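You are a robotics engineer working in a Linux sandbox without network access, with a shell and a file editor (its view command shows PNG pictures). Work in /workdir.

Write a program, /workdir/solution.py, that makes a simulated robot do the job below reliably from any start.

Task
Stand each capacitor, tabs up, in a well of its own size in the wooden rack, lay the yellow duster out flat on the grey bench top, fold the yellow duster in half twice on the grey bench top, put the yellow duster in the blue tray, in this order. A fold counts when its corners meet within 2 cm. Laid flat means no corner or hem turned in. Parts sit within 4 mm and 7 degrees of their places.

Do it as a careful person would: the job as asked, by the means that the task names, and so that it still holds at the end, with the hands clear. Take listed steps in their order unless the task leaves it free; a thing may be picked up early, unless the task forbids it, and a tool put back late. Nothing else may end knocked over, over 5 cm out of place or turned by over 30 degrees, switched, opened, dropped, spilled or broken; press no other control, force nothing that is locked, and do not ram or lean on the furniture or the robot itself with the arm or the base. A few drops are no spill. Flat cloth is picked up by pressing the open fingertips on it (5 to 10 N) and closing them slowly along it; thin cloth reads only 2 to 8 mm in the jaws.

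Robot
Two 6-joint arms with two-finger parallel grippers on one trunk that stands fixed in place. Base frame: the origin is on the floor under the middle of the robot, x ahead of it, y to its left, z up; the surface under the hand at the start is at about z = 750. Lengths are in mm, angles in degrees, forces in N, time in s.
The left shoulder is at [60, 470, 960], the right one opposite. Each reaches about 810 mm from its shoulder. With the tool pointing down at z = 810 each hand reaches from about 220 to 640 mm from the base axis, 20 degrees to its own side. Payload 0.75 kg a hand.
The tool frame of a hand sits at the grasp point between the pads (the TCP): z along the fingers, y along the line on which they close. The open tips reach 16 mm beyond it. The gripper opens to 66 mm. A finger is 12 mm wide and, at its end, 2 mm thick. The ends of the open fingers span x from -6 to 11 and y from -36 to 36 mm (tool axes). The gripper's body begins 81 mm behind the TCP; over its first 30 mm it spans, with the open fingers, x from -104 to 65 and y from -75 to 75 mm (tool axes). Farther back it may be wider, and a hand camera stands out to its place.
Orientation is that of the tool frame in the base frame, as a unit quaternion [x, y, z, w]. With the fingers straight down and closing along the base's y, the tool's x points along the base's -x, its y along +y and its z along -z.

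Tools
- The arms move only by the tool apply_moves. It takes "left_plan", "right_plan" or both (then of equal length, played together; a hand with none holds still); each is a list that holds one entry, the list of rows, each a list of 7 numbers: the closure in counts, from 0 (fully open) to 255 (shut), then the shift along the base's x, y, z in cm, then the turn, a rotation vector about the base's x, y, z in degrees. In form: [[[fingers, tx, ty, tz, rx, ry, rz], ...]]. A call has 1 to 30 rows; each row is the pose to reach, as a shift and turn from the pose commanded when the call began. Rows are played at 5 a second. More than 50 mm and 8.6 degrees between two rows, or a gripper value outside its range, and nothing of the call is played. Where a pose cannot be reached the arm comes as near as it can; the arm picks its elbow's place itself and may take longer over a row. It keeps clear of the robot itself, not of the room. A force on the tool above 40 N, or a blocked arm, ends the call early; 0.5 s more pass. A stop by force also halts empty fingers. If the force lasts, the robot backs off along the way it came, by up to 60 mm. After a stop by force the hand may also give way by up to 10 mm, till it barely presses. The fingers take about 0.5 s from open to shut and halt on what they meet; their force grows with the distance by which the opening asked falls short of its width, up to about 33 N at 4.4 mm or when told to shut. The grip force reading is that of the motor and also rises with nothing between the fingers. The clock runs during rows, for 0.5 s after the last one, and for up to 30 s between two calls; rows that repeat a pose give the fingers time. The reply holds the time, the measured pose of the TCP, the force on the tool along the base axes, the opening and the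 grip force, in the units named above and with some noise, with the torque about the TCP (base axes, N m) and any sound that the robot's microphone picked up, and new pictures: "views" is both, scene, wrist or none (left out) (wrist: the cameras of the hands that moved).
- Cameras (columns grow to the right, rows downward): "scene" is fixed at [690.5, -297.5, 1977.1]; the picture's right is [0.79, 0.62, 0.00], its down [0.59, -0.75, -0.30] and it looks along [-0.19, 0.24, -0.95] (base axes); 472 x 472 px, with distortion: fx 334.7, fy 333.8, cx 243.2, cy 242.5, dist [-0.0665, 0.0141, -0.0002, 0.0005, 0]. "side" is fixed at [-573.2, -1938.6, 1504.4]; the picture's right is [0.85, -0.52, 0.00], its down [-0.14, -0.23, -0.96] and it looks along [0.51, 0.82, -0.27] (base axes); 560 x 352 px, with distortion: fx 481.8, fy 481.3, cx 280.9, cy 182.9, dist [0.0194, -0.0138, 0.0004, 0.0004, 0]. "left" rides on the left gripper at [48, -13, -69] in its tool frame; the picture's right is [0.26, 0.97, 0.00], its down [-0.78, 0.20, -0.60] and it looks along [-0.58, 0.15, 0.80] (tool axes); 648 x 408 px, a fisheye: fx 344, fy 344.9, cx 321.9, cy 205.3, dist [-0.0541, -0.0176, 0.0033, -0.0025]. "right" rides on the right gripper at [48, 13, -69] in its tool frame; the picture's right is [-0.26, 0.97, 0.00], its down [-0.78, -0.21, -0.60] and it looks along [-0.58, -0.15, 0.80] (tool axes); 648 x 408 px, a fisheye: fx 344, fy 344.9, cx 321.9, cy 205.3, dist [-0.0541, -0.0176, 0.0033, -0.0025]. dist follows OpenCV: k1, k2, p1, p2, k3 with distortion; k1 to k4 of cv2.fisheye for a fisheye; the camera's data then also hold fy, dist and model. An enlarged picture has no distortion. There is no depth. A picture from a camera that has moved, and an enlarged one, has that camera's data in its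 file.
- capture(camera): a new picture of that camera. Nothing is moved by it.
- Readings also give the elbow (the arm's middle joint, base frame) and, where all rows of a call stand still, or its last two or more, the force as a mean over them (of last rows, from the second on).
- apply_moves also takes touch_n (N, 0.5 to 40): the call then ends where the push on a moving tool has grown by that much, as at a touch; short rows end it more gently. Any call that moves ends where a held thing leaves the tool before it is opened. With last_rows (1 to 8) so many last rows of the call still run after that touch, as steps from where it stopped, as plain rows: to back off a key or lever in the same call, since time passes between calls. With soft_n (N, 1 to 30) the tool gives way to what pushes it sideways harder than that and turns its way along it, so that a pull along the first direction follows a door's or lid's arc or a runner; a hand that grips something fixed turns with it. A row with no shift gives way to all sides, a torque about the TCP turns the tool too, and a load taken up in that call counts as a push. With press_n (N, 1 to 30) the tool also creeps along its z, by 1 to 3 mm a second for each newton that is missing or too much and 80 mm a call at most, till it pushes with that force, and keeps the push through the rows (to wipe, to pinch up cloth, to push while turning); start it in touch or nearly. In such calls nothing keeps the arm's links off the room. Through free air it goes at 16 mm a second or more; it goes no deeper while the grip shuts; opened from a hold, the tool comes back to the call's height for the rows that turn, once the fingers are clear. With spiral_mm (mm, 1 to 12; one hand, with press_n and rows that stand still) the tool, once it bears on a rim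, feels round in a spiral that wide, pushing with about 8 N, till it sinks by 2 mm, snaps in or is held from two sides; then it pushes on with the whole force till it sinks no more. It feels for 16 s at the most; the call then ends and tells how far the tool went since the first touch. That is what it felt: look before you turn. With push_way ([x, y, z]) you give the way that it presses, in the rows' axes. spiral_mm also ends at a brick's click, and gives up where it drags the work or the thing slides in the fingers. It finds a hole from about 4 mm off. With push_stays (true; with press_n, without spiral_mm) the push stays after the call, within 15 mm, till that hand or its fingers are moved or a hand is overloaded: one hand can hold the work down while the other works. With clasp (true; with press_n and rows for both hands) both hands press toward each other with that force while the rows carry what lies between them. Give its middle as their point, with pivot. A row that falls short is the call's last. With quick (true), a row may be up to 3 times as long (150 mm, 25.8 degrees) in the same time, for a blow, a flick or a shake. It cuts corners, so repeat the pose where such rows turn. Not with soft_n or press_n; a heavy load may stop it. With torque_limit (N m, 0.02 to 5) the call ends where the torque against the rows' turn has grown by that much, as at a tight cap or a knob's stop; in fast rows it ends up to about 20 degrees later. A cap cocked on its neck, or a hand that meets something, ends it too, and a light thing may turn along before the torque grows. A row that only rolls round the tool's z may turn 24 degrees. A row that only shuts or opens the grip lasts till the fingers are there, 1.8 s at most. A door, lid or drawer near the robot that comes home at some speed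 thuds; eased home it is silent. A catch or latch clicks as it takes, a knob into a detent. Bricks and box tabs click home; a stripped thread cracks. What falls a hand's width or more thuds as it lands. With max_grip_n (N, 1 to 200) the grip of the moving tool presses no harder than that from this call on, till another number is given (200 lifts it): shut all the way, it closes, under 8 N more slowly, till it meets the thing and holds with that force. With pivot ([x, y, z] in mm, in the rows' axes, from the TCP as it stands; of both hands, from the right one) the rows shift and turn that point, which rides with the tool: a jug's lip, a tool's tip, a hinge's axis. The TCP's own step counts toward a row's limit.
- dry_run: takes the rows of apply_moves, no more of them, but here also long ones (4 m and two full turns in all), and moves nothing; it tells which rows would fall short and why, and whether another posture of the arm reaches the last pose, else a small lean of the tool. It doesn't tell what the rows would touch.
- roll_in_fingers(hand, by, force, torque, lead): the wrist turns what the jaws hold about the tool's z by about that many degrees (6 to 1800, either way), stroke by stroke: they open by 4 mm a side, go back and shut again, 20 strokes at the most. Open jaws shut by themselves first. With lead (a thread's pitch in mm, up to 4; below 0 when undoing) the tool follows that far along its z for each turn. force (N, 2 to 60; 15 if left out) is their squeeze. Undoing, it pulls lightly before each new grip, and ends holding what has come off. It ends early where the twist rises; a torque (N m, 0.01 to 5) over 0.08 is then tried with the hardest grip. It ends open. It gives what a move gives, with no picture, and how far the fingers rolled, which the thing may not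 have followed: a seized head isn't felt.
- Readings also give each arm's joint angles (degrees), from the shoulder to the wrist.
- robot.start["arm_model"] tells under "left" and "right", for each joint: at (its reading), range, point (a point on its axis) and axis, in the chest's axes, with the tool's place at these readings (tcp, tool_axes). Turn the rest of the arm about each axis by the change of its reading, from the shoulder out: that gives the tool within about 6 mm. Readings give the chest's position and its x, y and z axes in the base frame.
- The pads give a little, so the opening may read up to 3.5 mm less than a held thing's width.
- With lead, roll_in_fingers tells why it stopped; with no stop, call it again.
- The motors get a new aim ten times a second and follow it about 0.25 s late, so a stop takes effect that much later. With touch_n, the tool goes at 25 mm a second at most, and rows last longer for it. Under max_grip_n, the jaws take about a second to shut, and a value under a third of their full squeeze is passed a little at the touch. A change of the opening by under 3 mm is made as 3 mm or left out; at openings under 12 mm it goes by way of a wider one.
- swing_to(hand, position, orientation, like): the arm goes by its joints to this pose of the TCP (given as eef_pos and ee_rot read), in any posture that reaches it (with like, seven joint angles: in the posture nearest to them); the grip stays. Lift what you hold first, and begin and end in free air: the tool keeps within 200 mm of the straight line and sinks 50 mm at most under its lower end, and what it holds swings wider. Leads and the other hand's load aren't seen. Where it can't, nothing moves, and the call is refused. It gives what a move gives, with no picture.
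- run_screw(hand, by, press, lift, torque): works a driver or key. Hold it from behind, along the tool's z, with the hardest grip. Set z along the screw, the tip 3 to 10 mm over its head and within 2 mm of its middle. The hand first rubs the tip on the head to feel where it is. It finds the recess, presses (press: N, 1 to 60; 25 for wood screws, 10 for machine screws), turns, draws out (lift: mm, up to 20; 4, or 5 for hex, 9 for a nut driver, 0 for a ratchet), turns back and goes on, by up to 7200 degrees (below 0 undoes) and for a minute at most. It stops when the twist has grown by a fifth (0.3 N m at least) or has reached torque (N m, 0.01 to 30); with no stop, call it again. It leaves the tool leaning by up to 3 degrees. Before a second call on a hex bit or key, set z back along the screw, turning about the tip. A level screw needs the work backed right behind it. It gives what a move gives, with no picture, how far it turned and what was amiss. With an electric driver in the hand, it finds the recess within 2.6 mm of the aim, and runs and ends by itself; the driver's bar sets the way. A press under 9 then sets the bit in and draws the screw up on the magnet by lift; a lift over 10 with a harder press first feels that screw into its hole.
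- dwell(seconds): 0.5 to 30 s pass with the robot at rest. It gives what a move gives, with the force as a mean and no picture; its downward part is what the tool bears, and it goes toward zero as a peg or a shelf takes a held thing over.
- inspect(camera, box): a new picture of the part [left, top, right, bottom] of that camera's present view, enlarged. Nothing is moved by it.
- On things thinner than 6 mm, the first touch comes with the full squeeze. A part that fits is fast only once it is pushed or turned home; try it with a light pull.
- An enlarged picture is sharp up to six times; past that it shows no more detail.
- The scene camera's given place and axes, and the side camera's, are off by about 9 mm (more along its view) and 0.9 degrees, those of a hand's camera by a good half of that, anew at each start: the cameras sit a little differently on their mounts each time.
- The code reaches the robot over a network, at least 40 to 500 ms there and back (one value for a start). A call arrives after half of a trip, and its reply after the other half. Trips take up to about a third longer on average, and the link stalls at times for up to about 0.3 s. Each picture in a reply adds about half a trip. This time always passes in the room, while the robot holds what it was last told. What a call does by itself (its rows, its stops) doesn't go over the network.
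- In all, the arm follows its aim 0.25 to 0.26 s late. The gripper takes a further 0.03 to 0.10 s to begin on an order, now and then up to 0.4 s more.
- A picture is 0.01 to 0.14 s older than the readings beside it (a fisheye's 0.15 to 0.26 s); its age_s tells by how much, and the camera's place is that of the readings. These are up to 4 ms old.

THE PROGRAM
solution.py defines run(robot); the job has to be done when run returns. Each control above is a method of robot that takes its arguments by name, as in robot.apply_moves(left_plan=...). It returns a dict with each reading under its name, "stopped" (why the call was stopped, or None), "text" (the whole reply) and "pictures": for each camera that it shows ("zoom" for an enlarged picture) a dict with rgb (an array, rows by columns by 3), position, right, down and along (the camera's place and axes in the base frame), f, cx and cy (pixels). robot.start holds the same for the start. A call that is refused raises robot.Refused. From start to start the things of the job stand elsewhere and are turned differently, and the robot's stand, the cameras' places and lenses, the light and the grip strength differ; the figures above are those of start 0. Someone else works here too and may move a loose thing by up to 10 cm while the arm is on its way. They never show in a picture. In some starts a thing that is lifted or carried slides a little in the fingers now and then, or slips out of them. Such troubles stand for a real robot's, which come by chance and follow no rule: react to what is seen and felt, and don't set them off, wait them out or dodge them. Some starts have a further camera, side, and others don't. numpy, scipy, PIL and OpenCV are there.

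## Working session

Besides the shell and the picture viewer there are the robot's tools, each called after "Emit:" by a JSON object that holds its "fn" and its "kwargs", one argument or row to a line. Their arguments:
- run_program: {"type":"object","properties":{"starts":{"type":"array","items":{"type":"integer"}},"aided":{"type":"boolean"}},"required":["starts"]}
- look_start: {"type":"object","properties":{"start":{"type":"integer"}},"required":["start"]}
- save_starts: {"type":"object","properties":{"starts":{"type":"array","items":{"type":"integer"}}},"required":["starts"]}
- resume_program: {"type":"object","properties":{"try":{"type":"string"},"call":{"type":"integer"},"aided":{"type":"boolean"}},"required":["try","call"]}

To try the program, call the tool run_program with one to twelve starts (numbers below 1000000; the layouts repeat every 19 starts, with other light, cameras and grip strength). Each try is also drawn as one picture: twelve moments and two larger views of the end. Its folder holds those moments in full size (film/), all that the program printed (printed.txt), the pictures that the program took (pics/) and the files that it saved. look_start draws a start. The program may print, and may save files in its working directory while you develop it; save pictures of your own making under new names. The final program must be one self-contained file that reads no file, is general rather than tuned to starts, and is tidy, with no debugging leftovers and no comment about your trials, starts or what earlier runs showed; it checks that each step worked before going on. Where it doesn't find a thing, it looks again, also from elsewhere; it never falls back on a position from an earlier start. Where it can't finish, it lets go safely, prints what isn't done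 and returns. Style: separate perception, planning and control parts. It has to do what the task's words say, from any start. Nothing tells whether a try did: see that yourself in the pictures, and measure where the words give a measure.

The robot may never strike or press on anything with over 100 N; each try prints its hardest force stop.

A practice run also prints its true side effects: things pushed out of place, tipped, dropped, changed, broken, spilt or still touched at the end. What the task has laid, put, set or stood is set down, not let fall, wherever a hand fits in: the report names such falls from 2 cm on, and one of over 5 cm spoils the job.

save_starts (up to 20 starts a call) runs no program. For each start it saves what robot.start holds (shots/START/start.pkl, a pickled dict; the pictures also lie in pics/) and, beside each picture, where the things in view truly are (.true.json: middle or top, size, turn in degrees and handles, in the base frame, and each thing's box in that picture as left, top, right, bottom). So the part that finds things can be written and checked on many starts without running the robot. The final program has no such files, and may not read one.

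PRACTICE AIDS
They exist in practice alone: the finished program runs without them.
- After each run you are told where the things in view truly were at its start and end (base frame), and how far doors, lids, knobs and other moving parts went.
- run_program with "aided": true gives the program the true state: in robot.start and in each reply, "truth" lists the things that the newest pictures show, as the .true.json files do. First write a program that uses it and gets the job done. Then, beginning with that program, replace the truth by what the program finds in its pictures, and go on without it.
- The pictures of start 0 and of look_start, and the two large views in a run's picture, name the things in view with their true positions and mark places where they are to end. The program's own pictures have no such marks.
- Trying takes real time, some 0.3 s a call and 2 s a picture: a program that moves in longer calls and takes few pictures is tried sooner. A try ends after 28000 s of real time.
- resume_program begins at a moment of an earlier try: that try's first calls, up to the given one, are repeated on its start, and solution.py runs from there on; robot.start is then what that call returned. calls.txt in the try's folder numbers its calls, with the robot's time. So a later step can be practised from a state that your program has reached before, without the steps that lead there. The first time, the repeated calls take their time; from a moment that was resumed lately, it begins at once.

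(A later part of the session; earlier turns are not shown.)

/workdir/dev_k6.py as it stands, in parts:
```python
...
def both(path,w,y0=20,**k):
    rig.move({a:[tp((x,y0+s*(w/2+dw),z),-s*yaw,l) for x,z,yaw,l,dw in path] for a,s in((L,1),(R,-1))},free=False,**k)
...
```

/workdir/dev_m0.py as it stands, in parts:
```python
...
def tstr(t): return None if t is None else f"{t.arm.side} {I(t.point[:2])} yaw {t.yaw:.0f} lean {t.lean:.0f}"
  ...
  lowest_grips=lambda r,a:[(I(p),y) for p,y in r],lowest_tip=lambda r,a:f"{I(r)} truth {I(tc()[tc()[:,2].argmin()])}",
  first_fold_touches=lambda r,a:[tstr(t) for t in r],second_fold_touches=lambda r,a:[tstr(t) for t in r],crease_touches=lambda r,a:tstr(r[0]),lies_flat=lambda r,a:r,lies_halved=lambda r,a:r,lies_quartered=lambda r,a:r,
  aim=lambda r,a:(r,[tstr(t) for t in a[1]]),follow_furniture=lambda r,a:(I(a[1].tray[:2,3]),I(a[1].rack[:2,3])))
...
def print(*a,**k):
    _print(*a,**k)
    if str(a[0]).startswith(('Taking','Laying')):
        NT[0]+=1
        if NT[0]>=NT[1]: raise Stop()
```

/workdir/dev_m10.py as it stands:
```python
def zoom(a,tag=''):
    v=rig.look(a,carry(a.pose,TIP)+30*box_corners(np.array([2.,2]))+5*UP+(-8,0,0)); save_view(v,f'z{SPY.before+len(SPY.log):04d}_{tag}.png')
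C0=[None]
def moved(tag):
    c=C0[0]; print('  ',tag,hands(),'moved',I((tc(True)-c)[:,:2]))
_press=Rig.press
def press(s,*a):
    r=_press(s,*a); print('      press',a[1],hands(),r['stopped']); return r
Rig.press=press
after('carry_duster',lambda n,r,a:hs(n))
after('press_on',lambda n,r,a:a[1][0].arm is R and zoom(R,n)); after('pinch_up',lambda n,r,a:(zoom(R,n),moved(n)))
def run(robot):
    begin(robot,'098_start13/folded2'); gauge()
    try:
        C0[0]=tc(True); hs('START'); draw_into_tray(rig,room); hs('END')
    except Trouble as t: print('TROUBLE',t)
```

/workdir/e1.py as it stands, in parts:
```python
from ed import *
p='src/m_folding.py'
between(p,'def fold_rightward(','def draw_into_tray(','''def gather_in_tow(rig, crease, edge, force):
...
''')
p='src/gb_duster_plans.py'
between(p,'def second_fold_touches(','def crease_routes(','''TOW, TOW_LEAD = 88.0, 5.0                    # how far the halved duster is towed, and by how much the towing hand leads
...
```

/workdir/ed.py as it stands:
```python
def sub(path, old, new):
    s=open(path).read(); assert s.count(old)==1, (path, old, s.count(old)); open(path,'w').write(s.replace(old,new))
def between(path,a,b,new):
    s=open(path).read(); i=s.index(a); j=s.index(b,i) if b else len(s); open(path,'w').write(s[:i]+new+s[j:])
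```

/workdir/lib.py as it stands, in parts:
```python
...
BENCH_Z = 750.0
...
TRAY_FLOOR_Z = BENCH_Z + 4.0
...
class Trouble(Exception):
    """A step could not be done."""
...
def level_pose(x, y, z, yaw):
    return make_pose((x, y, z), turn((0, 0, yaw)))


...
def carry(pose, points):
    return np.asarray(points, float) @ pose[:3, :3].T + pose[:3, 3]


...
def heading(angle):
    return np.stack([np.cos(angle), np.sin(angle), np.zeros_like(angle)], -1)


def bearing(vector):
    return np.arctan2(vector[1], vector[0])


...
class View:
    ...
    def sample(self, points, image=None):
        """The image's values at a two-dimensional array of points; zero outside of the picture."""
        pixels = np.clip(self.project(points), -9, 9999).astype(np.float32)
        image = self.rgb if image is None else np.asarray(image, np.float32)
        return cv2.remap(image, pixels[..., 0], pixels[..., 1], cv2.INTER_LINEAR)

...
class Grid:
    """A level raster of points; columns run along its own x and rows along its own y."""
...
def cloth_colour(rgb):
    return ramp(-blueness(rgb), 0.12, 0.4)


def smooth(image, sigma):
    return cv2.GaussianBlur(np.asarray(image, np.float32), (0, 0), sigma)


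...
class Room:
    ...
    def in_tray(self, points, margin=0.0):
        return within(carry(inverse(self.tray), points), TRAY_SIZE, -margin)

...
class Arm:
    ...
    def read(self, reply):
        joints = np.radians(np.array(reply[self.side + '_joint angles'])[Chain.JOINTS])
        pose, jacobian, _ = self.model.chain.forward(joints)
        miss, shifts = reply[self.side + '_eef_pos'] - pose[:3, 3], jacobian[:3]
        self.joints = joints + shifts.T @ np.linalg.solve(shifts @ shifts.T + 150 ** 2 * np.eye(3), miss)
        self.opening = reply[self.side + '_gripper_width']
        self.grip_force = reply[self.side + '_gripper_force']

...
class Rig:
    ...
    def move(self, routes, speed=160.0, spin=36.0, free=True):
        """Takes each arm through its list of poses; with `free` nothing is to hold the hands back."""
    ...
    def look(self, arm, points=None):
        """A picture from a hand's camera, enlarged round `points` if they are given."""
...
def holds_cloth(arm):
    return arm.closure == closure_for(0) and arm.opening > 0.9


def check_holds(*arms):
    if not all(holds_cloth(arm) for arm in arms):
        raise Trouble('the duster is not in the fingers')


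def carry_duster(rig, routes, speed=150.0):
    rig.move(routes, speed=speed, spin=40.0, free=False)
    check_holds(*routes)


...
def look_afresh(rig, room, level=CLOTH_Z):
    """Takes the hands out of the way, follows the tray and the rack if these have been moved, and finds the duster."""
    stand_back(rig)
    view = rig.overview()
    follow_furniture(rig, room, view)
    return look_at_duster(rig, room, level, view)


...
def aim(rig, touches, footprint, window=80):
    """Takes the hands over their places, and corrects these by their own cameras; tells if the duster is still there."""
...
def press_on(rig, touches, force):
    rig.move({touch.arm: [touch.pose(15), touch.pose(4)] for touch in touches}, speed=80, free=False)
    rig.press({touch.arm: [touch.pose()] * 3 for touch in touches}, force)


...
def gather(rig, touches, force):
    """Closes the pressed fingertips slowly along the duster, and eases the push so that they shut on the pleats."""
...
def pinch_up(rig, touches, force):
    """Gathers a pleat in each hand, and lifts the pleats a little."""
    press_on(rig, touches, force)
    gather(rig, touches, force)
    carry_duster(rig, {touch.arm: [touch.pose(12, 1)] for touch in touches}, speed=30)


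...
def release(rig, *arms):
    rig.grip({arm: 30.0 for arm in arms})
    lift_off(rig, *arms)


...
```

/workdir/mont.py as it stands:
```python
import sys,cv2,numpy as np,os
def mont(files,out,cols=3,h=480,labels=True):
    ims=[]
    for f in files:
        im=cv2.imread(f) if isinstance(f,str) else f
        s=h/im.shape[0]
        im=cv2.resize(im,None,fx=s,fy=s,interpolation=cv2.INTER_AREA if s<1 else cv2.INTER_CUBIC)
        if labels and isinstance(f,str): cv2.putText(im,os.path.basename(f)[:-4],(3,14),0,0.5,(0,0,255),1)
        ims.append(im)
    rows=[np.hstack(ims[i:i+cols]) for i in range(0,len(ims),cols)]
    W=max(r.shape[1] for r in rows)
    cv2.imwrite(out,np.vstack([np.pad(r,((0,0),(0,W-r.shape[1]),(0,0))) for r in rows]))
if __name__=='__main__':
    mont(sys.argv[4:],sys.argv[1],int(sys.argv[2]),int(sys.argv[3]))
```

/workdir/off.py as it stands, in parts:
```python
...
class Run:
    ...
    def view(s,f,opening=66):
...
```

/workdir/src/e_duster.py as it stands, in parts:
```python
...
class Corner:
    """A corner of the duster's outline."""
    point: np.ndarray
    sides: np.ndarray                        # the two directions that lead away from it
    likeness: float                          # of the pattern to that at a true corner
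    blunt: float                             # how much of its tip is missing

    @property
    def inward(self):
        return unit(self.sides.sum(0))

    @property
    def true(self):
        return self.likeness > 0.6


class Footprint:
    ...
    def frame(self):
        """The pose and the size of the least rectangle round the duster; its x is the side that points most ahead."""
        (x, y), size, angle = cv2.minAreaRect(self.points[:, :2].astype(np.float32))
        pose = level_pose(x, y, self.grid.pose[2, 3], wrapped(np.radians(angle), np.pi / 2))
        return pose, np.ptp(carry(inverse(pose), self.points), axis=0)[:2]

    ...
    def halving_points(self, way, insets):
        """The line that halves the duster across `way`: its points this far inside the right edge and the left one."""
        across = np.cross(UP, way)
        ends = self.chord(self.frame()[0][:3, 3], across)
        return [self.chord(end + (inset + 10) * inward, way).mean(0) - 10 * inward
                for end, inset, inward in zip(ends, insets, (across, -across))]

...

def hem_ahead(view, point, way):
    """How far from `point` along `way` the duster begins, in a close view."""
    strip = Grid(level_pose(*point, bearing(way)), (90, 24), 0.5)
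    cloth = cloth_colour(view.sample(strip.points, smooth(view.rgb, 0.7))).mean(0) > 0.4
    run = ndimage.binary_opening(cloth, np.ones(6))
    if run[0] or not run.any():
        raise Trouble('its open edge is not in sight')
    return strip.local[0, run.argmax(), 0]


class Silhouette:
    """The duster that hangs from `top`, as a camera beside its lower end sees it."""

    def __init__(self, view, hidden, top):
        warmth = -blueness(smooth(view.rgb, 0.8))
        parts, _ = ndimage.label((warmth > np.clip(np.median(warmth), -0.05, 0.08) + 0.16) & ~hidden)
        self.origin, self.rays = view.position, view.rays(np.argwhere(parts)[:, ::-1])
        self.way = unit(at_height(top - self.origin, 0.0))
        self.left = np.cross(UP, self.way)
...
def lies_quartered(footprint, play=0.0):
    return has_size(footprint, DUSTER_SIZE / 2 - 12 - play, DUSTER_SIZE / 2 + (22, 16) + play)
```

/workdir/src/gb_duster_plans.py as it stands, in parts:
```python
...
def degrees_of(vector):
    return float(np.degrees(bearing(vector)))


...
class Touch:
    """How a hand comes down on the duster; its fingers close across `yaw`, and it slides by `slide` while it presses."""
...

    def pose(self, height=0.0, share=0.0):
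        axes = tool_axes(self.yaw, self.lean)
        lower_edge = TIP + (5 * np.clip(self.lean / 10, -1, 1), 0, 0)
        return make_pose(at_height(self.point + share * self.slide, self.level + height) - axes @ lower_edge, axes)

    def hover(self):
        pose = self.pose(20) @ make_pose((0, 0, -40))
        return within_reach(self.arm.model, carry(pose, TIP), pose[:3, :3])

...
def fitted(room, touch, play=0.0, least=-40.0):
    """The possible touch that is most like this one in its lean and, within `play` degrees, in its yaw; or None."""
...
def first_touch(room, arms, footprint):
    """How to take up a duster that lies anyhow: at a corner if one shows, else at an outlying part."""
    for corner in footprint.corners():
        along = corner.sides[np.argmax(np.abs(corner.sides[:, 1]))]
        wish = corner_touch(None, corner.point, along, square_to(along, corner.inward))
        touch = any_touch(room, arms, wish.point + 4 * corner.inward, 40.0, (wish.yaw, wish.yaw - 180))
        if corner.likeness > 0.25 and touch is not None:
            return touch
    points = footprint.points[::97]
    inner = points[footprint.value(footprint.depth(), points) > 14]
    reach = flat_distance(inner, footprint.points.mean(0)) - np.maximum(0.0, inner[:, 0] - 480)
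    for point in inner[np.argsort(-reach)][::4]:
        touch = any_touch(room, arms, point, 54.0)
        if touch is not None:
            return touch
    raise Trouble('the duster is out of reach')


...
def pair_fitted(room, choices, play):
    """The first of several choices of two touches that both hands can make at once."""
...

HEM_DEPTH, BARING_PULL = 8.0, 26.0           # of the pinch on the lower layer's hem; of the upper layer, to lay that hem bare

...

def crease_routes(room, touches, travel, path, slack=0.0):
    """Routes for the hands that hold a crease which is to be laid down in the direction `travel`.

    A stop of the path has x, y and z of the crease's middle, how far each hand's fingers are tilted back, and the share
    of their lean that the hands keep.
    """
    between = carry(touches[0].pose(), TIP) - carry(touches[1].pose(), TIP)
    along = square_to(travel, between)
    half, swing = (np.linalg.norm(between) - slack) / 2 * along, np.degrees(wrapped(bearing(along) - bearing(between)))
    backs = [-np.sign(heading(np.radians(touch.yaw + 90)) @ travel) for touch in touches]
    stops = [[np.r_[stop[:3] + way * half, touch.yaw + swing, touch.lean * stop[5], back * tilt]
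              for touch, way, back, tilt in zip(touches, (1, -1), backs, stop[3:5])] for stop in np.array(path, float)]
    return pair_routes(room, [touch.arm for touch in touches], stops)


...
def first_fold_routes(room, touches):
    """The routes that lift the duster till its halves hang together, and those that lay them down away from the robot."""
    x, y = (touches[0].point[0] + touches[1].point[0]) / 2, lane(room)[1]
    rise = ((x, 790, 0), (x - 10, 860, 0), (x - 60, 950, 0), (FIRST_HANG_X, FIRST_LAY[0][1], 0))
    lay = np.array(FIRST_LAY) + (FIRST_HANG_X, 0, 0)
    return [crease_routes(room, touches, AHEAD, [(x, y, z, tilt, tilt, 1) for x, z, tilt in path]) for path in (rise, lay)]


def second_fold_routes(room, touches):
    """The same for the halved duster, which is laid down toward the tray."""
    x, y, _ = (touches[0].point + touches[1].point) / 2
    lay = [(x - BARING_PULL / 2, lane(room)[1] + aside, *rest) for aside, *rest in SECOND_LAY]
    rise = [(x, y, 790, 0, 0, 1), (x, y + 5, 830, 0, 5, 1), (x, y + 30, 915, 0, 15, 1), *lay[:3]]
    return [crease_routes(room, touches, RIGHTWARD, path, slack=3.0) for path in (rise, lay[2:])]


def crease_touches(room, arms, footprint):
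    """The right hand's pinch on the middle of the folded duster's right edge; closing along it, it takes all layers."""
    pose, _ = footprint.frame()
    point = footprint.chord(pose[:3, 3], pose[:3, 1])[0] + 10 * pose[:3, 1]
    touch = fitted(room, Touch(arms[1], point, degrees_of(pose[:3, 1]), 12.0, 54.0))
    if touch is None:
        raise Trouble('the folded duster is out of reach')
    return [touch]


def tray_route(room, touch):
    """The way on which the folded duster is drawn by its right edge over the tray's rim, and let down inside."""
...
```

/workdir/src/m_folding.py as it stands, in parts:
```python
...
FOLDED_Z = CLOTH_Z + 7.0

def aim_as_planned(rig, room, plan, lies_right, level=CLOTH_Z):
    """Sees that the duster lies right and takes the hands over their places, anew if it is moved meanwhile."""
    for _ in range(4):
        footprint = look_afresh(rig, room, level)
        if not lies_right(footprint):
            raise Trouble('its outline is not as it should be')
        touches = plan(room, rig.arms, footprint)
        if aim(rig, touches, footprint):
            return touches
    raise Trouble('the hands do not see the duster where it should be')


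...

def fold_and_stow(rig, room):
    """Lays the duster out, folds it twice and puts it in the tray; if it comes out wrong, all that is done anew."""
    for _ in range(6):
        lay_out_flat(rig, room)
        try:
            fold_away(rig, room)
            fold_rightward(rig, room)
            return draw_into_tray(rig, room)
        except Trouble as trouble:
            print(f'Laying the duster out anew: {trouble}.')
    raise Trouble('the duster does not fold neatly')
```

```bash
cd /workdir; cat runs/101_start13/log.txt | cut -c1-200; cat runs/101_start13/printed.txt; python3 mont.py v/a.png 4 400 $(ls runs/101_start13/pics/*zoom.png | head -1) runs/101_start13/z*.png $(ls runs/101_start13/pics/*zoom.png | tail -1)
```

```text
   # START x [307, 294, 303, 304] y [120, 107, 117, 99] z [751, 753, 753, 751] spread 21 30.0 30.5 top 
  follow_furniture call 475 t 776.8 ([451, -256], [624, 362])
  look_at_duster call 476 t 776.8 area 28.1 frame [199, 151] [304, -29]/0.75/3 [491, 125]/0.75/2 [496, -20]/0.71/7 truth [[307, 120, 751], [294, 107, 753], [303, 117, 753], [304, 99, 751]] spread 21
  lies_quartered call 476 t 776.8 True
  crease_touches call 476 t 776.8 right [401, -14] yaw 93 lean 12
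    drift None cost 0.055
  aim call 478 t 782.5 (False, ['right [401, -14] yaw 93 lean 12'])
  follow_furniture call 480 t 787.5 ([451, -256], [624, 362])
  look_at_duster call 481 t 787.5 area 28.1 frame [199, 151] [491, 125]/0.75/2 [304, -29]/0.74/3 [497, -20]/0.70/7 truth [[307, 120, 751], [294, 107, 753], [303, 117, 753], [304, 99, 751]] spread 21
  lies_quartered call 481 t 787.5 True
  crease_touches call 481 t 787.5 right [401, -15] yaw 93 lean 12
    drift None cost 0.058
  aim call 483 t 792.9 (False, ['right [401, -15] yaw 93 lean 12'])
  follow_furniture call 485 t 797.9 ([451, -256], [624, 362])
  look_at_duster call 486 t 797.9 area 28.1 frame [199, 151] [304, -29]/0.75/3 [491, 125]/0.75/2 [497, -20]/0.70/7 truth [[307, 120, 751], [294, 107, 753], [303, 117, 753], [304, 99, 751]] spread 21
  lies_quartered call 486 t 797.9 True
  crease_touches call 486 t 797.9 right [401, -14] yaw 93 lean 12
    drift None cost 0.056
  aim call 488 t 803.3 (False, ['right [401, -14] yaw 93 lean 12'])
  follow_furniture call 490 t 808.4 ([451, -256], [624, 362])
  look_at_duster call 491 t 808.4 area 28.1 frame [199, 151] [304, -30]/0.77/4 [491, 125]/0.74/2 [496, -20]/0.71/7 truth [[307, 120, 751], [294, 107, 753], [303, 117, 753], [304, 99, 751]] spread 21
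  lies_quartered call 491 t 808.4 True
  crease_touches call 491 t 808.4 right [401, -14] yaw 93 lean 12
    drift None cost 0.056
  aim call 493 t 813.8 (False, ['right [401, -14] yaw 93 lean 12'])
TROUBLE the hands do not see the duster where it should be[ WARN:0@0.022] global loadsave.cpp:275 findDecoder imread_('runs/101_start13/z*.png'): can't open/read file: check file path/integrity
Traceback (most recent call last):
  File "/workdir/mont.py", line 14, in <module>
    mont(sys.argv[4:],sys.argv[1],int(sys.argv[2]),int(sys.argv[3]))
    ~~~~^^^^^^^^^^^^^^^^^^^^^^^^^^^^^^^^^^^^^^^^^^^^^^^^^^^^^^^^^^^^
  File "/workdir/mont.py", line 6, in mont
    s=h/im.shape[0]
        ^^^^^^^^
AttributeError: 'NoneType' object has no attribute 'shape'
```

View /workdir/v/a.png

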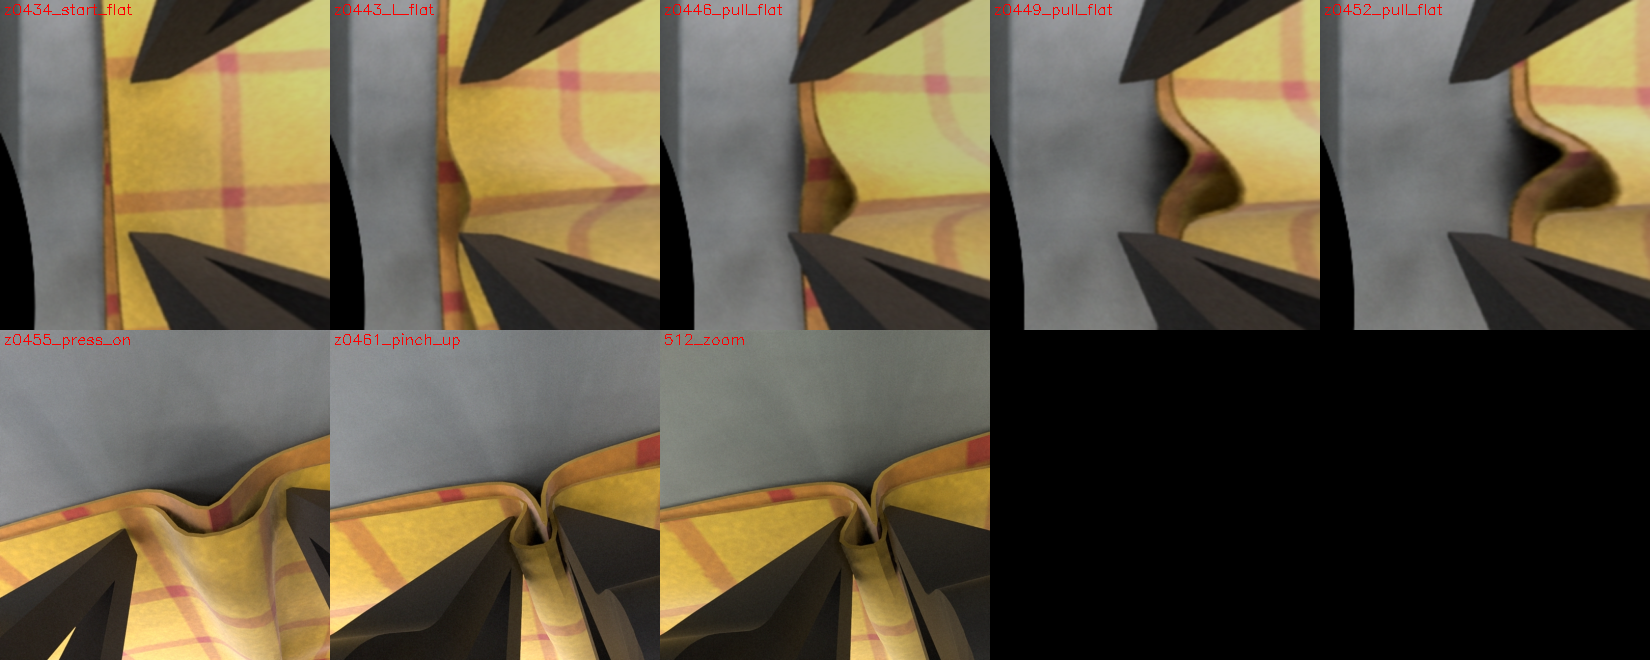

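```bash
cd /workdir && python3 - <<'E'
from ed import *
p='src/e_duster.py'
s=open(p).read()
a=s.index('def hem_ahead'); b=s.index('class Silhouette')
s=s[:a]+'''def edge_near(view, point, way):
    """Where a close view shows the duster beginning along `way` from `point`; at a ridge in the edge, if there is one."""
    strip = Grid(level_pose(*point, bearing(way)), (90, 40), 0.5)
    cloth = ndimage.binary_opening(cloth_colour(view.sample(strip.points, smooth(view.rgb, 0.7))) > 0.4, np.ones((1, 6)))
    rows = cloth.any(1) & ~cloth[:, 0]
    if rows.mean() < 0.5:
        raise Trouble('its edge is not where it should be')
    ahead, aside = strip.local[0, cloth[rows].argmax(1), 0], strip.local[rows, 0, 1]
    base = np.percentile(ahead, 12)
    notch = np.maximum(ahead - base - 3, 0.0) ** 2
    return carry(strip.pose, np.array([base, np.clip(notch @ aside / (notch.sum() + 100), -6, 6), 0.0]))


'''+s[b:]
open(p,'w').write(s)

p='src/gb_duster_plans.py'
s=open(p).read()
a=s.index('HEM_DEPTH, BARING_PULL = '); b=s.index('def crease_routes')
s=s[:a]+'''RIDGE_PULL, RIDGE_DEPTH = 34.0, 10.0         # the pull that raises a ridge in both layers; the depth of the pinch on it


def second_fold_touches(room, arms, footprint):
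    """Pinches on the line that halves the folded duster: on its upper layer near the crease, and at its open edge."""
    far, near = footprint.halving_points(footprint.frame()[0][:3, 1], (38, 1))
    yaw = degrees_of(far - near)
    return pair_fitted(room, ([Touch(arms[0], far, yaw, 3.0, 52.0), Touch(arms[1], near, yaw, lean, 41.0)]
                              for lean in (22.0, 26.0, 30.0, 34.0)), 0)


def moved_ahead(room, touch, distance):
    """The same touch so much farther the way it faces."""
    moved = fitted(room, replace(touch, point=touch.point + distance * touch.way))
    if moved is None:
        raise Trouble('the duster lies out of reach')
    return moved


'''+s[b:]
s=s.replace('x - BARING_PULL / 2','x - RIDGE_PULL / 2')
s=s.replace('''    def pose(self, height=0.0, share=0.0):
        axes = tool_axes''','''    @property
    def way(self):
        return heading(np.radians(self.yaw))

    def pose(self, height=0.0, share=0.0):
        axes = tool_axes''')
s=s.replace('''[0] + 10 * pose[:3, 1]
''','''[0]
''').replace('''def crease_touches(room, arms, footprint):''','''def crease_touch(room, arm, footprint):''').replace("Touch(arms[1], point, degrees_of(pose[:3, 1]), 12.0, 54.0)","Touch(arm, point, degrees_of(pose[:3, 1]), 12.0, 54.0)").replace('''is out of reach')
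    return [touch]''','''is out of reach')
    return touch''')
open(p,'w').write(s)

p='src/m_folding.py'
s=open(p).read()
a=s.index('def aim_as_planned'); b=s.index('def fold_and_stow')
s=s[:a]+'''def aim_as_planned(rig, room, plan, lies_right):
    """Sees that the duster lies right and takes the hands over their places, anew if it is moved meanwhile."""
    for _ in range(4):
        footprint = look_afresh(rig, room)
        if not lies_right(footprint):
            raise Trouble('its outline is not as it should be')
        touches = plan(room, rig.arms, footprint)
        if aim(rig, touches, footprint):
            return touches
    raise Trouble('the hands do not see the duster where it should be')


def aim_inside_edge(rig, room, touch, depth):
    """The touch, moved to this depth inside the edge that the hand's camera sees below it."""
    return moved_ahead(room, replace(touch, point=edge_near(rig.look(touch.arm), touch.point, touch.way)), depth)


def fold_away(rig, room):
    """Lifts the duster by the middles of its long edges, and lays the halves down together, away from the robot."""
    touches = aim_as_planned(rig, room, first_fold_touches, lies_flat)
    rise, lay = first_fold_routes(room, touches)
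    pinch_up(rig, touches, 9)
    carry_duster(rig, rise, 110)
    carry_duster(rig, lay, 110)
    release(rig, *rig.arms)


def fold_rightward(rig, room):
    """Lifts the halved duster by the line that halves it again, and lays it down toward the tray.

    Fingers that press on two flat layers take up only the upper one, so a pull first raises a ridge in both.
    """
    crease, edge = aim_as_planned(rig, room, second_fold_touches, lies_halved)
    rig.move({touch.arm: [touch.pose(12)] for touch in (crease, edge)}, speed=80, free=False)
    press_on(rig, [crease], 7)
    gather(rig, [crease], 7)
    crease, edge = moved_ahead(room, crease, RIDGE_PULL), moved_ahead(room, edge, RIDGE_PULL / 2)
    rig.move({touch.arm: [touch.pose(12)] for touch in (crease, edge)}, speed=30, free=False)
    check_holds(crease.arm)
    edge = aim_inside_edge(rig, room, edge, RIDGE_DEPTH)
    rise, lay = second_fold_routes(room, (crease, edge))
    pinch_up(rig, [edge], 8)
    carry_duster(rig, rise, 110)
    carry_duster(rig, lay, 100)
    release(rig, *rig.arms)


def draw_into_tray(rig, room):
    """Draws the folded duster into the tray; if it slips from the fingers on the way, it is gripped again."""
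    arm, footprint = rig.right, look_afresh(rig, room, FOLDED_Z)
    if not lies_quartered(footprint):
        raise Trouble('its outline is not as it should be')
    for _ in range(4):
        try:
            touch = crease_touch(room, arm, footprint)
            hover(rig, [touch])
            touch = aim_inside_edge(rig, room, touch, 8.0)
            route = tray_route(room, touch)
            pinch_up(rig, [touch], 10)
            carry_duster(rig, {arm: route}, 110)
        except Trouble as trouble:
            if holds_cloth(arm):
                raise
            print(f'Gripping the folded duster again: {trouble}.')
        release(rig, arm)
        footprint = look_afresh(rig, room, FOLDED_Z + TRAY_FLOOR_Z - BENCH_Z)
        if not lies_quartered(footprint, 10):
            raise Trouble('it has come unfolded')
        if room.in_tray(footprint.points, margin=4).all():
            return
    raise Trouble('it does not come to lie in the tray')


'''+s[b:]
open(p,'w').write(s)
sub('dev_m0.py',"crease_touches=lambda r,a:tstr(r[0])","crease_touch=lambda r,a:tstr(r),aim_inside_edge=lambda r,a:(tstr(a[2]),tstr(r))")
E
python3 build.py dev_m0.py dev_m10.py
```

```text
(no output)
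```

Emit:
{"fn": "resume_program", "kwargs": {
  "try": "runs/098_start13",
  "call": 471,
  "aided": true
}}

```text
start 13: the program ran to its end; ended at 818 s after 25 calls; force stops 0; side effects: none; picture: runs/102_start13/film.png
truly, at the start (base frame, mm): wooden capacitor rack middle [621.0, 366.0, 764.0], turned -72.0 degrees; blue capacitor middle [427.0, 353.0, 782.0], turned -123.0 degrees; blue capacitor middle [353.0, 551.0, 782.0], turned -109.0 degrees; white capacitor middle [352.0, 221.0, 785.0], turned -55.0 degrees; white capacitor middle [349.0, 462.0, 785.0], turned -62.0 degrees; silver capacitor middle [417.0, 456.0, 789.0], turned -81.0 degrees; silver capacitor middle [478.0, 445.0, 789.0], turned -80.0 degrees; black capacitor middle [476.0, 505.0, 793.0], turned -93.0 degrees; black capacitor middle [310.0, 282.0, 793.0], turned -96.0 degrees; yellow duster middle [431.0, 66.0, 768.0], its own corners [[517.0, 90.0, 751.0], [569.0, 37.0, 763.0], [298.0, 75.0, 752.0], [399.0, 164.0, 751.0]], 26% lying open; grey bench top top [600.0, 115.0, 750.0], turned 90.0 degrees; duster tray top [450.0, -250.0, 754.0], turned -90.0 degrees; blue tray middle [450.0, -250.0, 765.0], turned -90.0 degrees
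truly, at the end (base frame, mm): wooden capacitor rack middle [622.0, 366.0, 764.0], turned -72.0 degrees; blue capacitor middle [630.0, 461.0, 790.0], turned -113.0 degrees; blue capacitor middle [575.0, 443.0, 790.0], turned -139.0 degrees; white capacitor middle [592.0, 392.0, 793.0], turned -25.0 degrees; white capacitor middle [647.0, 409.0, 793.0], turned -52.0 degrees; silver capacitor middle [608.0, 337.0, 797.0], turned -89.0 degrees; silver capacitor middle [664.0, 354.0, 797.0], turned -111.0 degrees; black capacitor middle [682.0, 296.0, 801.0], turned -73.0 degrees; black capacitor middle [627.0, 278.0, 801.0], turned -117.0 degrees; yellow duster middle [458.0, -272.0, 761.0], its own corners [[383.0, -192.0, 755.0], [368.0, -197.0, 759.0], [381.0, -196.0, 761.0], [380.0, -213.0, 755.0]], 24% lying open; grey bench top top [600.0, 115.0, 750.0], turned 90.0 degrees; duster tray top [449.0, -252.0, 754.0], turned -90.0 degrees; blue tray middle [449.0, -252.0, 765.0], turned -90.0 degrees; wire brush middle [380.0, -750.0, 770.0], turned 160.0 degrees; steel motor plate middle [120.0, -750.0, 753.0], turned 90.0 degrees
```

```bash
cd /workdir; cat runs/102_start13/log.txt | cut -c1-200; cat runs/102_start13/printed.txt; python3 mont.py v/a.png 4 400 $(ls runs/102_start13/pics/*zoom.png | head -1) runs/102_start13/z*.png $(ls runs/102_start13/pics/*zoom.png | tail -1)
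```

```text
   # START x [307, 294, 303, 304] y [120, 107, 117, 99] z [751, 753, 753, 751] spread 21 30.0 30.5 top 
  follow_furniture call 475 t 776.8 ([451, -256], [624, 362])
  look_at_duster call 476 t 776.8 area 28.1 frame [199, 151] [304, -30]/0.76/4 [491, 125]/0.74/2 [497, -20]/0.70/7 truth [[307, 120, 751], [294, 107, 753], [303, 117, 753], [304, 99, 751]] spread 21
  lies_quartered call 476 t 776.8 True
  crease_touch call 476 t 776.8 right [402, -24] yaw 93 lean 12
  aim_inside_edge call 478 t 782.2 ('right [402, -24] yaw 93 lean 12', 'right [401, -18] yaw 93 lean 12')
      press 10 L[256, 499, 1023] 30.0 R[398, -15, 754] 53.5 None
      press 10 L[255, 499, 1023] 30.0 R[396, -15, 753] 6.5 None
      press 2 L[255, 499, 1023] 30.0 R[398, -14, 754] 3.5 None
      press -1 L[255, 499, 1023] 30.0 R[400, -11, 758] 3.5 None
   # carry_duster x [311, 300, 309, 308] y [107, 97, 98, 85] z [751, 753, 756, 751] spread 22 30.0 3.5 top 
  pinch_up call 486 t 798.6 L[255, 499, 1023] 30.0 R[399, -13, 764] 3.5
   pinch_up L[255, 499, 1023] 30.0 R[399, -13, 764] 3.5 moved [[4, -13], [6, -10], [6, -19], [4, -14]]
   # carry_duster x [385, 371, 384, 382] y [-195, -201, -202, -216] z [755, 759, 762, 755] spread 21 30.0 3.5 top 
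  follow_furniture call 494 t 816.6 ([451, -256], [624, 362])
  look_at_duster call 495 t 816.6 area 26.8 frame [191, 156] [375, -347]/0.69/6 [531, -361]/0.62/5 [561, -209]/0.50/0 truth [[385, -196, 755], [370, -201, 759], [383, -200, 761], [382, -217, 755]] spr
  lies_quartered call 495 t 816.6 True
   # END x [385, 370, 383, 382] y [-196, -201, -200, -217] z [755, 759, 761, 755] spread 21 30.0 30.5 top 
```

View /workdir/v/a.png

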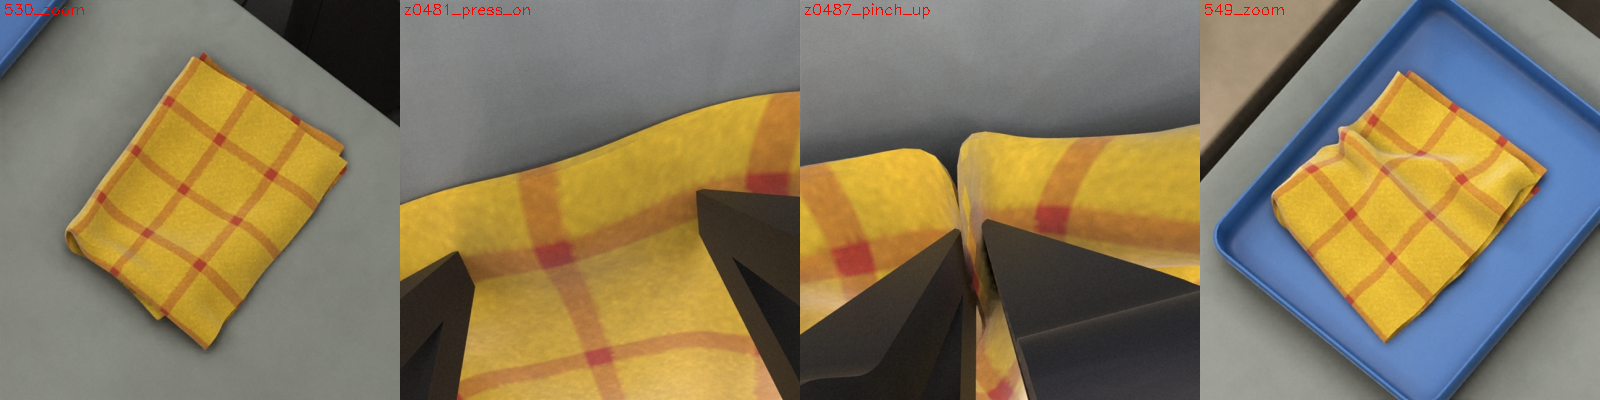

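```bash
cd /workdir && cat src/a_head.py src/k_racking.py src/j_survey.py build.py
```

```text
"""Rack the capacitors, lay the duster out flat, fold it twice and put it in the tray.

Parts of this file: geometry, perception, calibration, planning, control, and the job itself.
Lengths are in mm. Angles are in radians unless a name or a comment says degrees. Poses are 4 x 4 matrices.
"""
import copy
import itertools
from dataclasses import dataclass, field, replace

import cv2
import numpy as np
from scipy import ndimage
from scipy.optimize import least_squares
from scipy.spatial import cKDTree
from scipy.spatial.transform import Rotation

BENCH_Z = 750.0
BENCH_SIZE = np.array([680.0, 1040.0])
WALL_GAP = 15.0                              # between the bench's left edge and the wall
RACK_SIZE = np.array([230.0, 130.0, 28.0])
RACK_TOP_Z = BENCH_Z + RACK_SIZE[2]
LABEL_SIZE, LABEL_Y = (26.0, 9.0), -55.6     # the coloured mark before each pair of wells
WELL_DEPTH = 20.0
WELL_PLAY = 0.3                              # a well's radius less that of its capacitor
TRAY_SIZE = np.array([280.0, 230.0, 30.0])
TRAY_FLOOR_Z = BENCH_Z + 4.0
CARD_SIZE = np.array([193.0, 420.0, 265.0])  # the instruction card, which stands like a tent
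CARD_RIDGE = 135.0                           # behind its front foot
DUSTER_SIZE = np.array([392.0, 294.0])
CHECK, STRIPE = 48.7, 8.0                    # the duster's pattern: each check has a stripe along two of its sides
CLOTH_Z = BENCH_Z + 1.5
TAB_HEIGHT = 9.0
TIP_REACH = 16.0                             # of the fingertips beyond the TCP
FULL_OPENING = 66.0
PAD = np.array([2.0, 0.0, 8.0])              # where the fingers bear on a rigid thing, in the tool frame
TIP = np.array([2.0, 0.0, TIP_REACH])        # between the fingers' ends, in the tool frame
AHEAD, RIGHTWARD, UP = np.diag([1.0, -1.0, 1.0])


@dataclass(frozen=True)
class Kind:
    """A size of capacitor, and the place of its two wells along the rack."""
    name: str
    radius: float
    height: float
    lid: float                               # radius of the dark disc that bears the tabs
    well_x: float


KINDS = (Kind('blue', 12.5, 55.0, 10.2, -87.5), Kind('white', 15.0, 62.0, 12.7, -33.5),
         Kind('silver', 17.5, 70.0, 15.2, 24.5), Kind('black', 20.0, 76.7, 20.0, 86.5))
WELLS = tuple((kind, np.array([kind.well_x, y, 0.0])) for kind in KINDS for y in (35.5, -22.5))


class Trouble(Exception):
    """A step could not be done."""



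# ======================================================================================================
# The job: the capacitors
# ======================================================================================================

TRAVEL_Z = 875.0                             # an empty hand at this height passes over everything that stands


def travel(rig, room, arm, pose):
    """Takes an empty hand to a pose, over the things on the bench."""
    rig.go(arm, *route_over(room, arm.pose, pose, hand_points(FULL_OPENING), floor=TRAVEL_Z))


def track_rack(room, view, hidden):
    """Corrects the rack's pose from a picture; tells whether that shows it about where it was."""
    sighting = fit_rack(view, room.rack, level=True, hidden=hidden | hidden_by_capacitors(room.capacitors, view))
    if sighting is None or not sighting.sure:
        return False
    change = pose_change(inverse(room.rack) @ sighting.pose)[[0, 1, 5]]
    x, y, yaw = np.linalg.solve(sighting.information + np.diag([4.0, 4.0, 20.0]), sighting.information @ change)
    room.place_rack(room.rack @ level_pose(x, y, 0, np.radians(yaw)))
    return True


def scene_tiles(rig, room):
    """Enlarged pictures of the bench's left half from the scene camera, with their masks."""
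    front = room.bench[0, 3] - BENCH_SIZE[0] / 2
    views = [rig.overview(circle(185, 16)[0] + (front + ahead, room.wall - back, BENCH_Z + 40))
             for ahead, back in itertools.product((110, 350), (150, 390))]
    return [(view, hidden_by_arms(rig, view)) for view in views]


def scout(rig, room, turn_number):
    """Looks for the rack and all capacitors anew; each turn looks from somewhat other places."""
    arm, pictures = rig.left, []
    arm.closure = 0.0
    for pose in scouting_poses(room, arm.model, 35 * min(turn_number, 1) * heading(2.4 * turn_number)):
        travel(rig, room, arm, pose)
        pictures.append(hand_view(rig, arm))
    travel(rig, room, arm, resting_pose('left'))
    follow_furniture(rig, room, rig.overview())
    room.capacitors = list_capacitors(room, pictures + scene_tiles(rig, room))


def sight_standing(rig, arm, capacitor):
    """Looks at a capacitor from just above it; gives its foot, or None if it isn't there."""
    view, hidden = hand_view(rig, arm)
    found = CapacitorSearch([(view, hidden)]).standing(make_pose(capacitor.foot), (110, 110), (capacitor.kind,), step=1.0)
    near = [each for score, each in found if score > 0.3 and flat_distance(each.foot, capacitor.foot) < 8]
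    return fit_standing(view, near[0], hidden) if near else None


def holds(arm, kind):
    return -4.5 < arm.opening - 2 * kind.radius < 2.5 and arm.grip_force > 8


def take_capacitor(rig, room, capacitor, lean, yaw):
    """Grips an upright capacitor; gives the hold."""
    arm, kind = rig.left, capacitor.kind
    held = upright_hold(kind, lean)
    arm.closure = closure_for(2 * kind.radius + GRIP_ROOM)
    travel(rig, room, arm, lifted(hand_for(held, capacitor.foot, yaw), 48))
    foot = sight_standing(rig, arm, capacitor)
    if foot is None:
        raise Trouble(f'the {kind.name} capacitor is not where it was')
    capacitor.pose = make_pose(foot)
    grip = hand_for(held, foot, yaw)
    rig.go(arm, lifted(grip, 30), grip, speed=80)
    rig.settle(arm, grip, tolerance=2.0, tries=2)
    rig.grip({arm: 0.0}, rows=4)
    if not holds(arm, kind):
        raise Trouble(f'the fingers missed the {kind.name} capacitor')
    arm.friction.expect_new_load()
    view, hidden = hand_view(rig, arm)
    held = shifted(held, (inverse(arm.pose) @ make_pose(foot) - held)[:3, 3] * (1, 0, 1))
    return Hold(kind, held, view.placed(arm.model.seat), hidden)


def carry_capacitor(rig, room, capacitor, hold, foot, yaw):
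    """Carries a capacitor till its foot is there, and looks; tells if it has stayed fast, and if the rack is in its place."""
    arm = rig.left
    points = np.vstack([hand_points(arm.opening), Capacitor(hold.kind, hold.pose).hull(4)])
    rig.go(arm, *route_over(room, arm.pose, hand_for(hold.pose, foot, yaw), points, (capacitor,)), speed=120)
    view, hidden = hand_view(rig, arm)
    if not holds(arm, hold.kind):
        raise Trouble(f'the {hold.kind.name} capacitor has slipped out')
    slide = hold.update(view.placed(arm.model.seat))
    capacitor.pose = arm.pose @ hold.pose
    return slide < 2, track_rack(room, view, hidden)


def let_go(rig, capacitor):
    arm = rig.left
    rig.grip({arm: 2 * capacitor.kind.radius + RELEASE_ROOM}, rows=2)
    arm.friction.expect_new_load()
    rig.go(arm, lifted(arm.pose, 50), speed=100, free=False)


def stand_in_well(rig, room, capacitor, hold, well):
    """Lowers a held capacitor into a well; if it meets the rim, it is lifted and aimed anew."""
    arm, misses, rack_sought = rig.left, 0, False
    for _ in range(12):
        _, yaw = best_yaw(room, arm.model, capacitor, hold.pose, room.well_floor(well), RELEASE_ROOM)
        if yaw is None:
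            raise Trouble(f'there is no way into the {hold.kind.name} well')

        def over_rim(height):
            aside = (misses > 1) * 1.5 * heading(2.4 * misses)
            return hand_for(hold.pose, room.well_floor(well) + aside + (WELL_DEPTH + height) * UP, yaw)

        fast, rack_seen = carry_capacitor(rig, room, capacitor, hold, room.well_floor(well) + (WELL_DEPTH + 20) * UP, yaw)
        if not rack_seen and not rack_sought:
            carry_capacitor(rig, room, capacitor, hold, np.array([300.0, room.wall - 200, TRAVEL_Z]), yaw)
            rack_from_above(rig, room)
            rack_sought = True
        elif fast:
            rig.go(arm, over_rim(4), speed=50)
            rig.settle(arm, over_rim(4), tolerance=1.3, tries=3)
            rig.go(arm, over_rim(-7), speed=20, free=False)
            if (arm.pose @ hold.pose)[2, 3] < RACK_TOP_Z - 3.5:
                rig.go(arm, over_rim(-WELL_DEPTH - 1.5), speed=30, free=False)
                if (arm.pose @ hold.pose)[2, 3] < RACK_TOP_Z - WELL_DEPTH + 5:
                    capacitor.well, capacitor.pose = well, make_pose(room.well_floor(well))
                    return let_go(rig, capacitor)
            rig.go(arm, over_rim(20), speed=50, free=False)
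            misses, rack_sought = misses + 1, False
    raise Trouble(f'the {hold.kind.name} capacitor does not go into its well')


def set_capacitor_down(rig, room, capacitor, hold):
    """Stands a held capacitor on the nearest free part of the bench."""
    arm = rig.left
    for foot in free_spots(room, capacitor, arm.position):
        _, yaw = best_yaw(room, arm.model, capacitor, hold.pose, foot, RELEASE_ROOM)
        if yaw is not None:
            carry_capacitor(rig, room, capacitor, hold, foot + 20 * UP, yaw)
            rig.go(arm, hand_for(hold.pose, foot + 6 * UP, yaw), speed=50)
            rig.go(arm, hand_for(hold.pose, foot - 1.5 * UP, yaw), speed=20, free=False)
            capacitor.pose = make_pose(foot)
            return let_go(rig, capacitor)


def back_off(rig, arm):
    """Takes an empty hand straight up, clear of the things on the bench."""
    rig.grip({arm: min(FULL_OPENING, arm.opening + RELEASE_ROOM)})
    rig.go(arm, lifted(arm.pose, max(0.0, TRAVEL_Z - arm.position[2])), speed=80, free=False)


def move_capacitor(rig, room, capacitor, well, lean, yaw):
    """Takes one capacitor to its well; if that fails, the hand ends empty and clear, and the trouble is passed on."""
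    arm, hold = rig.left, None
    try:
        hold = take_capacitor(rig, room, capacitor, lean, yaw)
        stand_in_well(rig, room, capacitor, hold, well)
    except Trouble:
        if hold is not None and holds(arm, hold.kind):
            set_capacitor_down(rig, room, capacitor, hold)
        back_off(rig, arm)
        raise


def shift_capacitor(rig, room, capacitor, grip, route):
    """Takes a capacitor that has fallen over, or stands awkwardly, to a free spot on the bench."""
    arm = rig.left

    def swing(pose):
        rig.go(arm, *(swing_route(room, arm.model, arm.pose, pose) or route_over(room, arm.pose, pose, hand_points(arm.opening))), spin=50)

    arm.closure = closure_for(2 * capacitor.kind.radius + GRIP_ROOM)
    swing(resting_pose('left'))
    swing(lifted(grip, 50))
    try:
        rig.go(arm, grip, speed=60, free=False)
        rig.grip({arm: 0.0}, rows=4)
        if not holds(arm, capacitor.kind):
            raise Trouble(f'the fingers missed the {capacitor.kind.name} capacitor')
        rig.go(arm, *route[:-1], lifted(route[-1], 15), speed=120, spin=45, free=False)
        rig.go(arm, route[-1], speed=25, free=False)
        let_go(rig, capacitor)
    finally:
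        back_off(rig, arm)
        swing(resting_pose('left'))


def rack_capacitors(rig, room, views):
    """Stands all capacitors in their wells, and sees that they are there."""
    arm = rig.left
    pictures = [(view, hidden_by_fingers(view, view.pose @ inverse(arm.model.seat), FULL_OPENING)) for view in views]
    room.capacitors = list_capacitors(room, pictures + scene_tiles(rig, room))
    for turn_number in range(14):
        try:
            if len(room.capacitors) == len(WELLS) or turn_number % 2:     # one that isn't seen might be knocked over
                while (transfer := next_transfer(room, arm.model)) is not None:
                    move_capacitor(rig, room, *transfer)
                if (shift := next_shift(room, arm.model)) is not None:
                    shift_capacitor(rig, room, *shift)
        except Trouble as trouble:
            print(f'Looking again: {trouble}.')
        scout(rig, room, turn_number)
        if room.all_seated():
            return
    raise Trouble('not all capacitors are in their wells')


# ======================================================================================================
# The job: looking round
# ======================================================================================================

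def hidden_by_arms(rig, view):
    return np.any([view.covered_by(solid) for arm in rig.arms for solid in arm_solids(arm.model, arm.joints)], 0)


def hand_view(rig, arm):
    """A picture from a hand's camera and the mask of what its fingers hide."""
    view = rig.look(arm)
    return view, hidden_by_fingers(view, arm.pose, arm.opening)


def rack_points(rack, margin=15.0):
    return carry(rack, box_corners(RACK_SIZE + 2 * margin))


def find_furniture(rig, room):
    scene = rig.overview()
    room.bench = find_bench(scene)
    room.card = find_card(scene, room.bench)
    room.tray = find_tray(scene, level_pose(500, 0, BENCH_Z + TRAY_SIZE[2], 0), 400, 88)


def rack_from_above(rig, room):
    """Finds the rack with the scene camera; gives the picture and its mask."""
    view = rig.overview()
    rough = search_rack(view, level_pose(520, 200, RACK_TOP_Z, -np.pi / 2), 320, 88, hidden_by_arms(rig, view))
    view = rig.overview(rack_points(rough, 25))
    hidden = hidden_by_arms(rig, view)
    room.place_rack(search_rack(view, rough, 12, 4, hidden))
    hidden |= hidden_by_capacitors(room.capacitors, view)
    sighting = fit_rack(view, room.rack, level=True, hidden=hidden)
    if sighting is not None and sighting.sure:
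        room.place_rack(sighting.pose)
    return view, hidden


def scene_shot(rig, room):
    view, hidden = rack_from_above(rig, room)
    sighting = fit_rack(view, room.rack, level=False, hidden=hidden)
    if sighting is None or not sighting.sure:
        raise Trouble('the scene camera does not show the rack')
    return RackShot.of(None, None, inverse(rig.scene_pose) @ sighting.pose, sighting.information)


def follow_furniture(rig, room, view):
    """Finds the tray and the rack anew if this picture of the scene camera shows them elsewhere."""
    tray = find_tray(view, room.tray, 120, 32)
    if tray is not None and separation(tray, room.tray)[0] > 6:
        room.tray = tray
    if separation(search_rack(view, room.rack, 120, 32, hidden_by_arms(rig, view)), room.rack)[0] > 12:
        rack_from_above(rig, room)


def photograph_rack(rig, room, arm, ways):
    """Takes one hand round the rack; gives its shots of the rack, and each whole picture with the joints behind it."""
    shots, pictures = [], []
    for pose in survey_poses(room, arm.model, ways):
        rig.go(arm, pose)
        view, hidden = hand_view(rig, arm)
        pictures.append((view, arm.joints))
        rough = aim_at_rack(view, room.rack, hidden)
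        if np.linalg.norm(view.position - rough[:3, 3]) > 350:
            view = rig.look(arm, rack_points(rough))
        for _ in range(2):
            sighting = fit_rack(view, rough, level=False, hidden=hidden_by_fingers(view, arm.pose, arm.opening))
            if sighting is not None and sighting.support > 150 and sighting.share > 0.65:
                shots.append(RackShot.of(arm.model, arm.joints, inverse(arm.pose @ arm.model.seat) @ sighting.pose, sighting.information))
                break
            rough = rough if sighting is None else sighting.pose
    return shots, pictures


def calibrate_on_rack(rig, room):
    """Calibrates both arms and the scene camera, in stages; gives the left hand's views."""
    rig.move({arm: [resting_pose(arm.side)] for arm in rig.arms})
    find_furniture(rig, room)
    shots, pictures, fingers = [scene_shot(rig, room)], {arm: [] for arm in rig.arms}, {}
    for side, ways in SURVEY_STAGES:
        arm = getattr(rig, side)
        if arm is rig.right:
            rig.go(rig.left, lifted(rig.left.pose, max(0.0, 960 - rig.left.position[2])), resting_pose('left'))
        new_shots, new_pictures = photograph_rack(rig, room, arm, ways)
        if len(new_shots) < len(ways) / 2:
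            raise Trouble(f'the {side} hand does not see the rack')
        shots, pictures[arm] = shots + new_shots, pictures[arm] + new_pictures
        views = [view.placed(arm.model.mount) for view, _ in pictures[arm]]
        fingers[arm.model] = (views[0], find_fingertips(views))
        rig.scene_pose, room.rack, trusted = calibrate(shots, fingers, rig.scene_given, room.rack)
        if not trusted[0] or trusted.mean() < 0.75:
            raise Trouble('the cameras do not agree on the rack')
        if ways is SURVEY_STAGES[0][1]:
            find_furniture(rig, room)
    rig.go(rig.right, resting_pose('right'))
    rack = room.rack
    rack_from_above(rig, room)
    if separation(rack, room.rack)[0] > 3:
        raise Trouble('the rack has been moved')
    find_furniture(rig, room)
    model = rig.left.model
    return [view.placed(model.tool(joints) @ model.seat) for view, joints in pictures[rig.left]]


def survey(rig):
    """Finds the fixed things and calibrates the robot; gives the room and the left hand's views of it."""
    room = Room()
    for _ in range(3):
        try:
            return room, calibrate_on_rack(rig, room)
        except Trouble as trouble:
            print(f'Looking round again: {trouble}.')
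    raise Trouble('the robot could not be calibrated on the rack')
import glob,sys
s=''.join(open(f).read() for f in sorted(glob.glob('/workdir/src/*.py')))
open('/workdir/lib.py','w').write(s)
if len(sys.argv)>1:
    if sys.argv[1]=='lib': sys.exit()
    s+='\n'+open('/workdir/dev_common.py').read()+''.join('\n'+open(f).read() for f in sys.argv[1:])
open('/workdir/solution.py','w').write(s.rstrip()+'\n')
```

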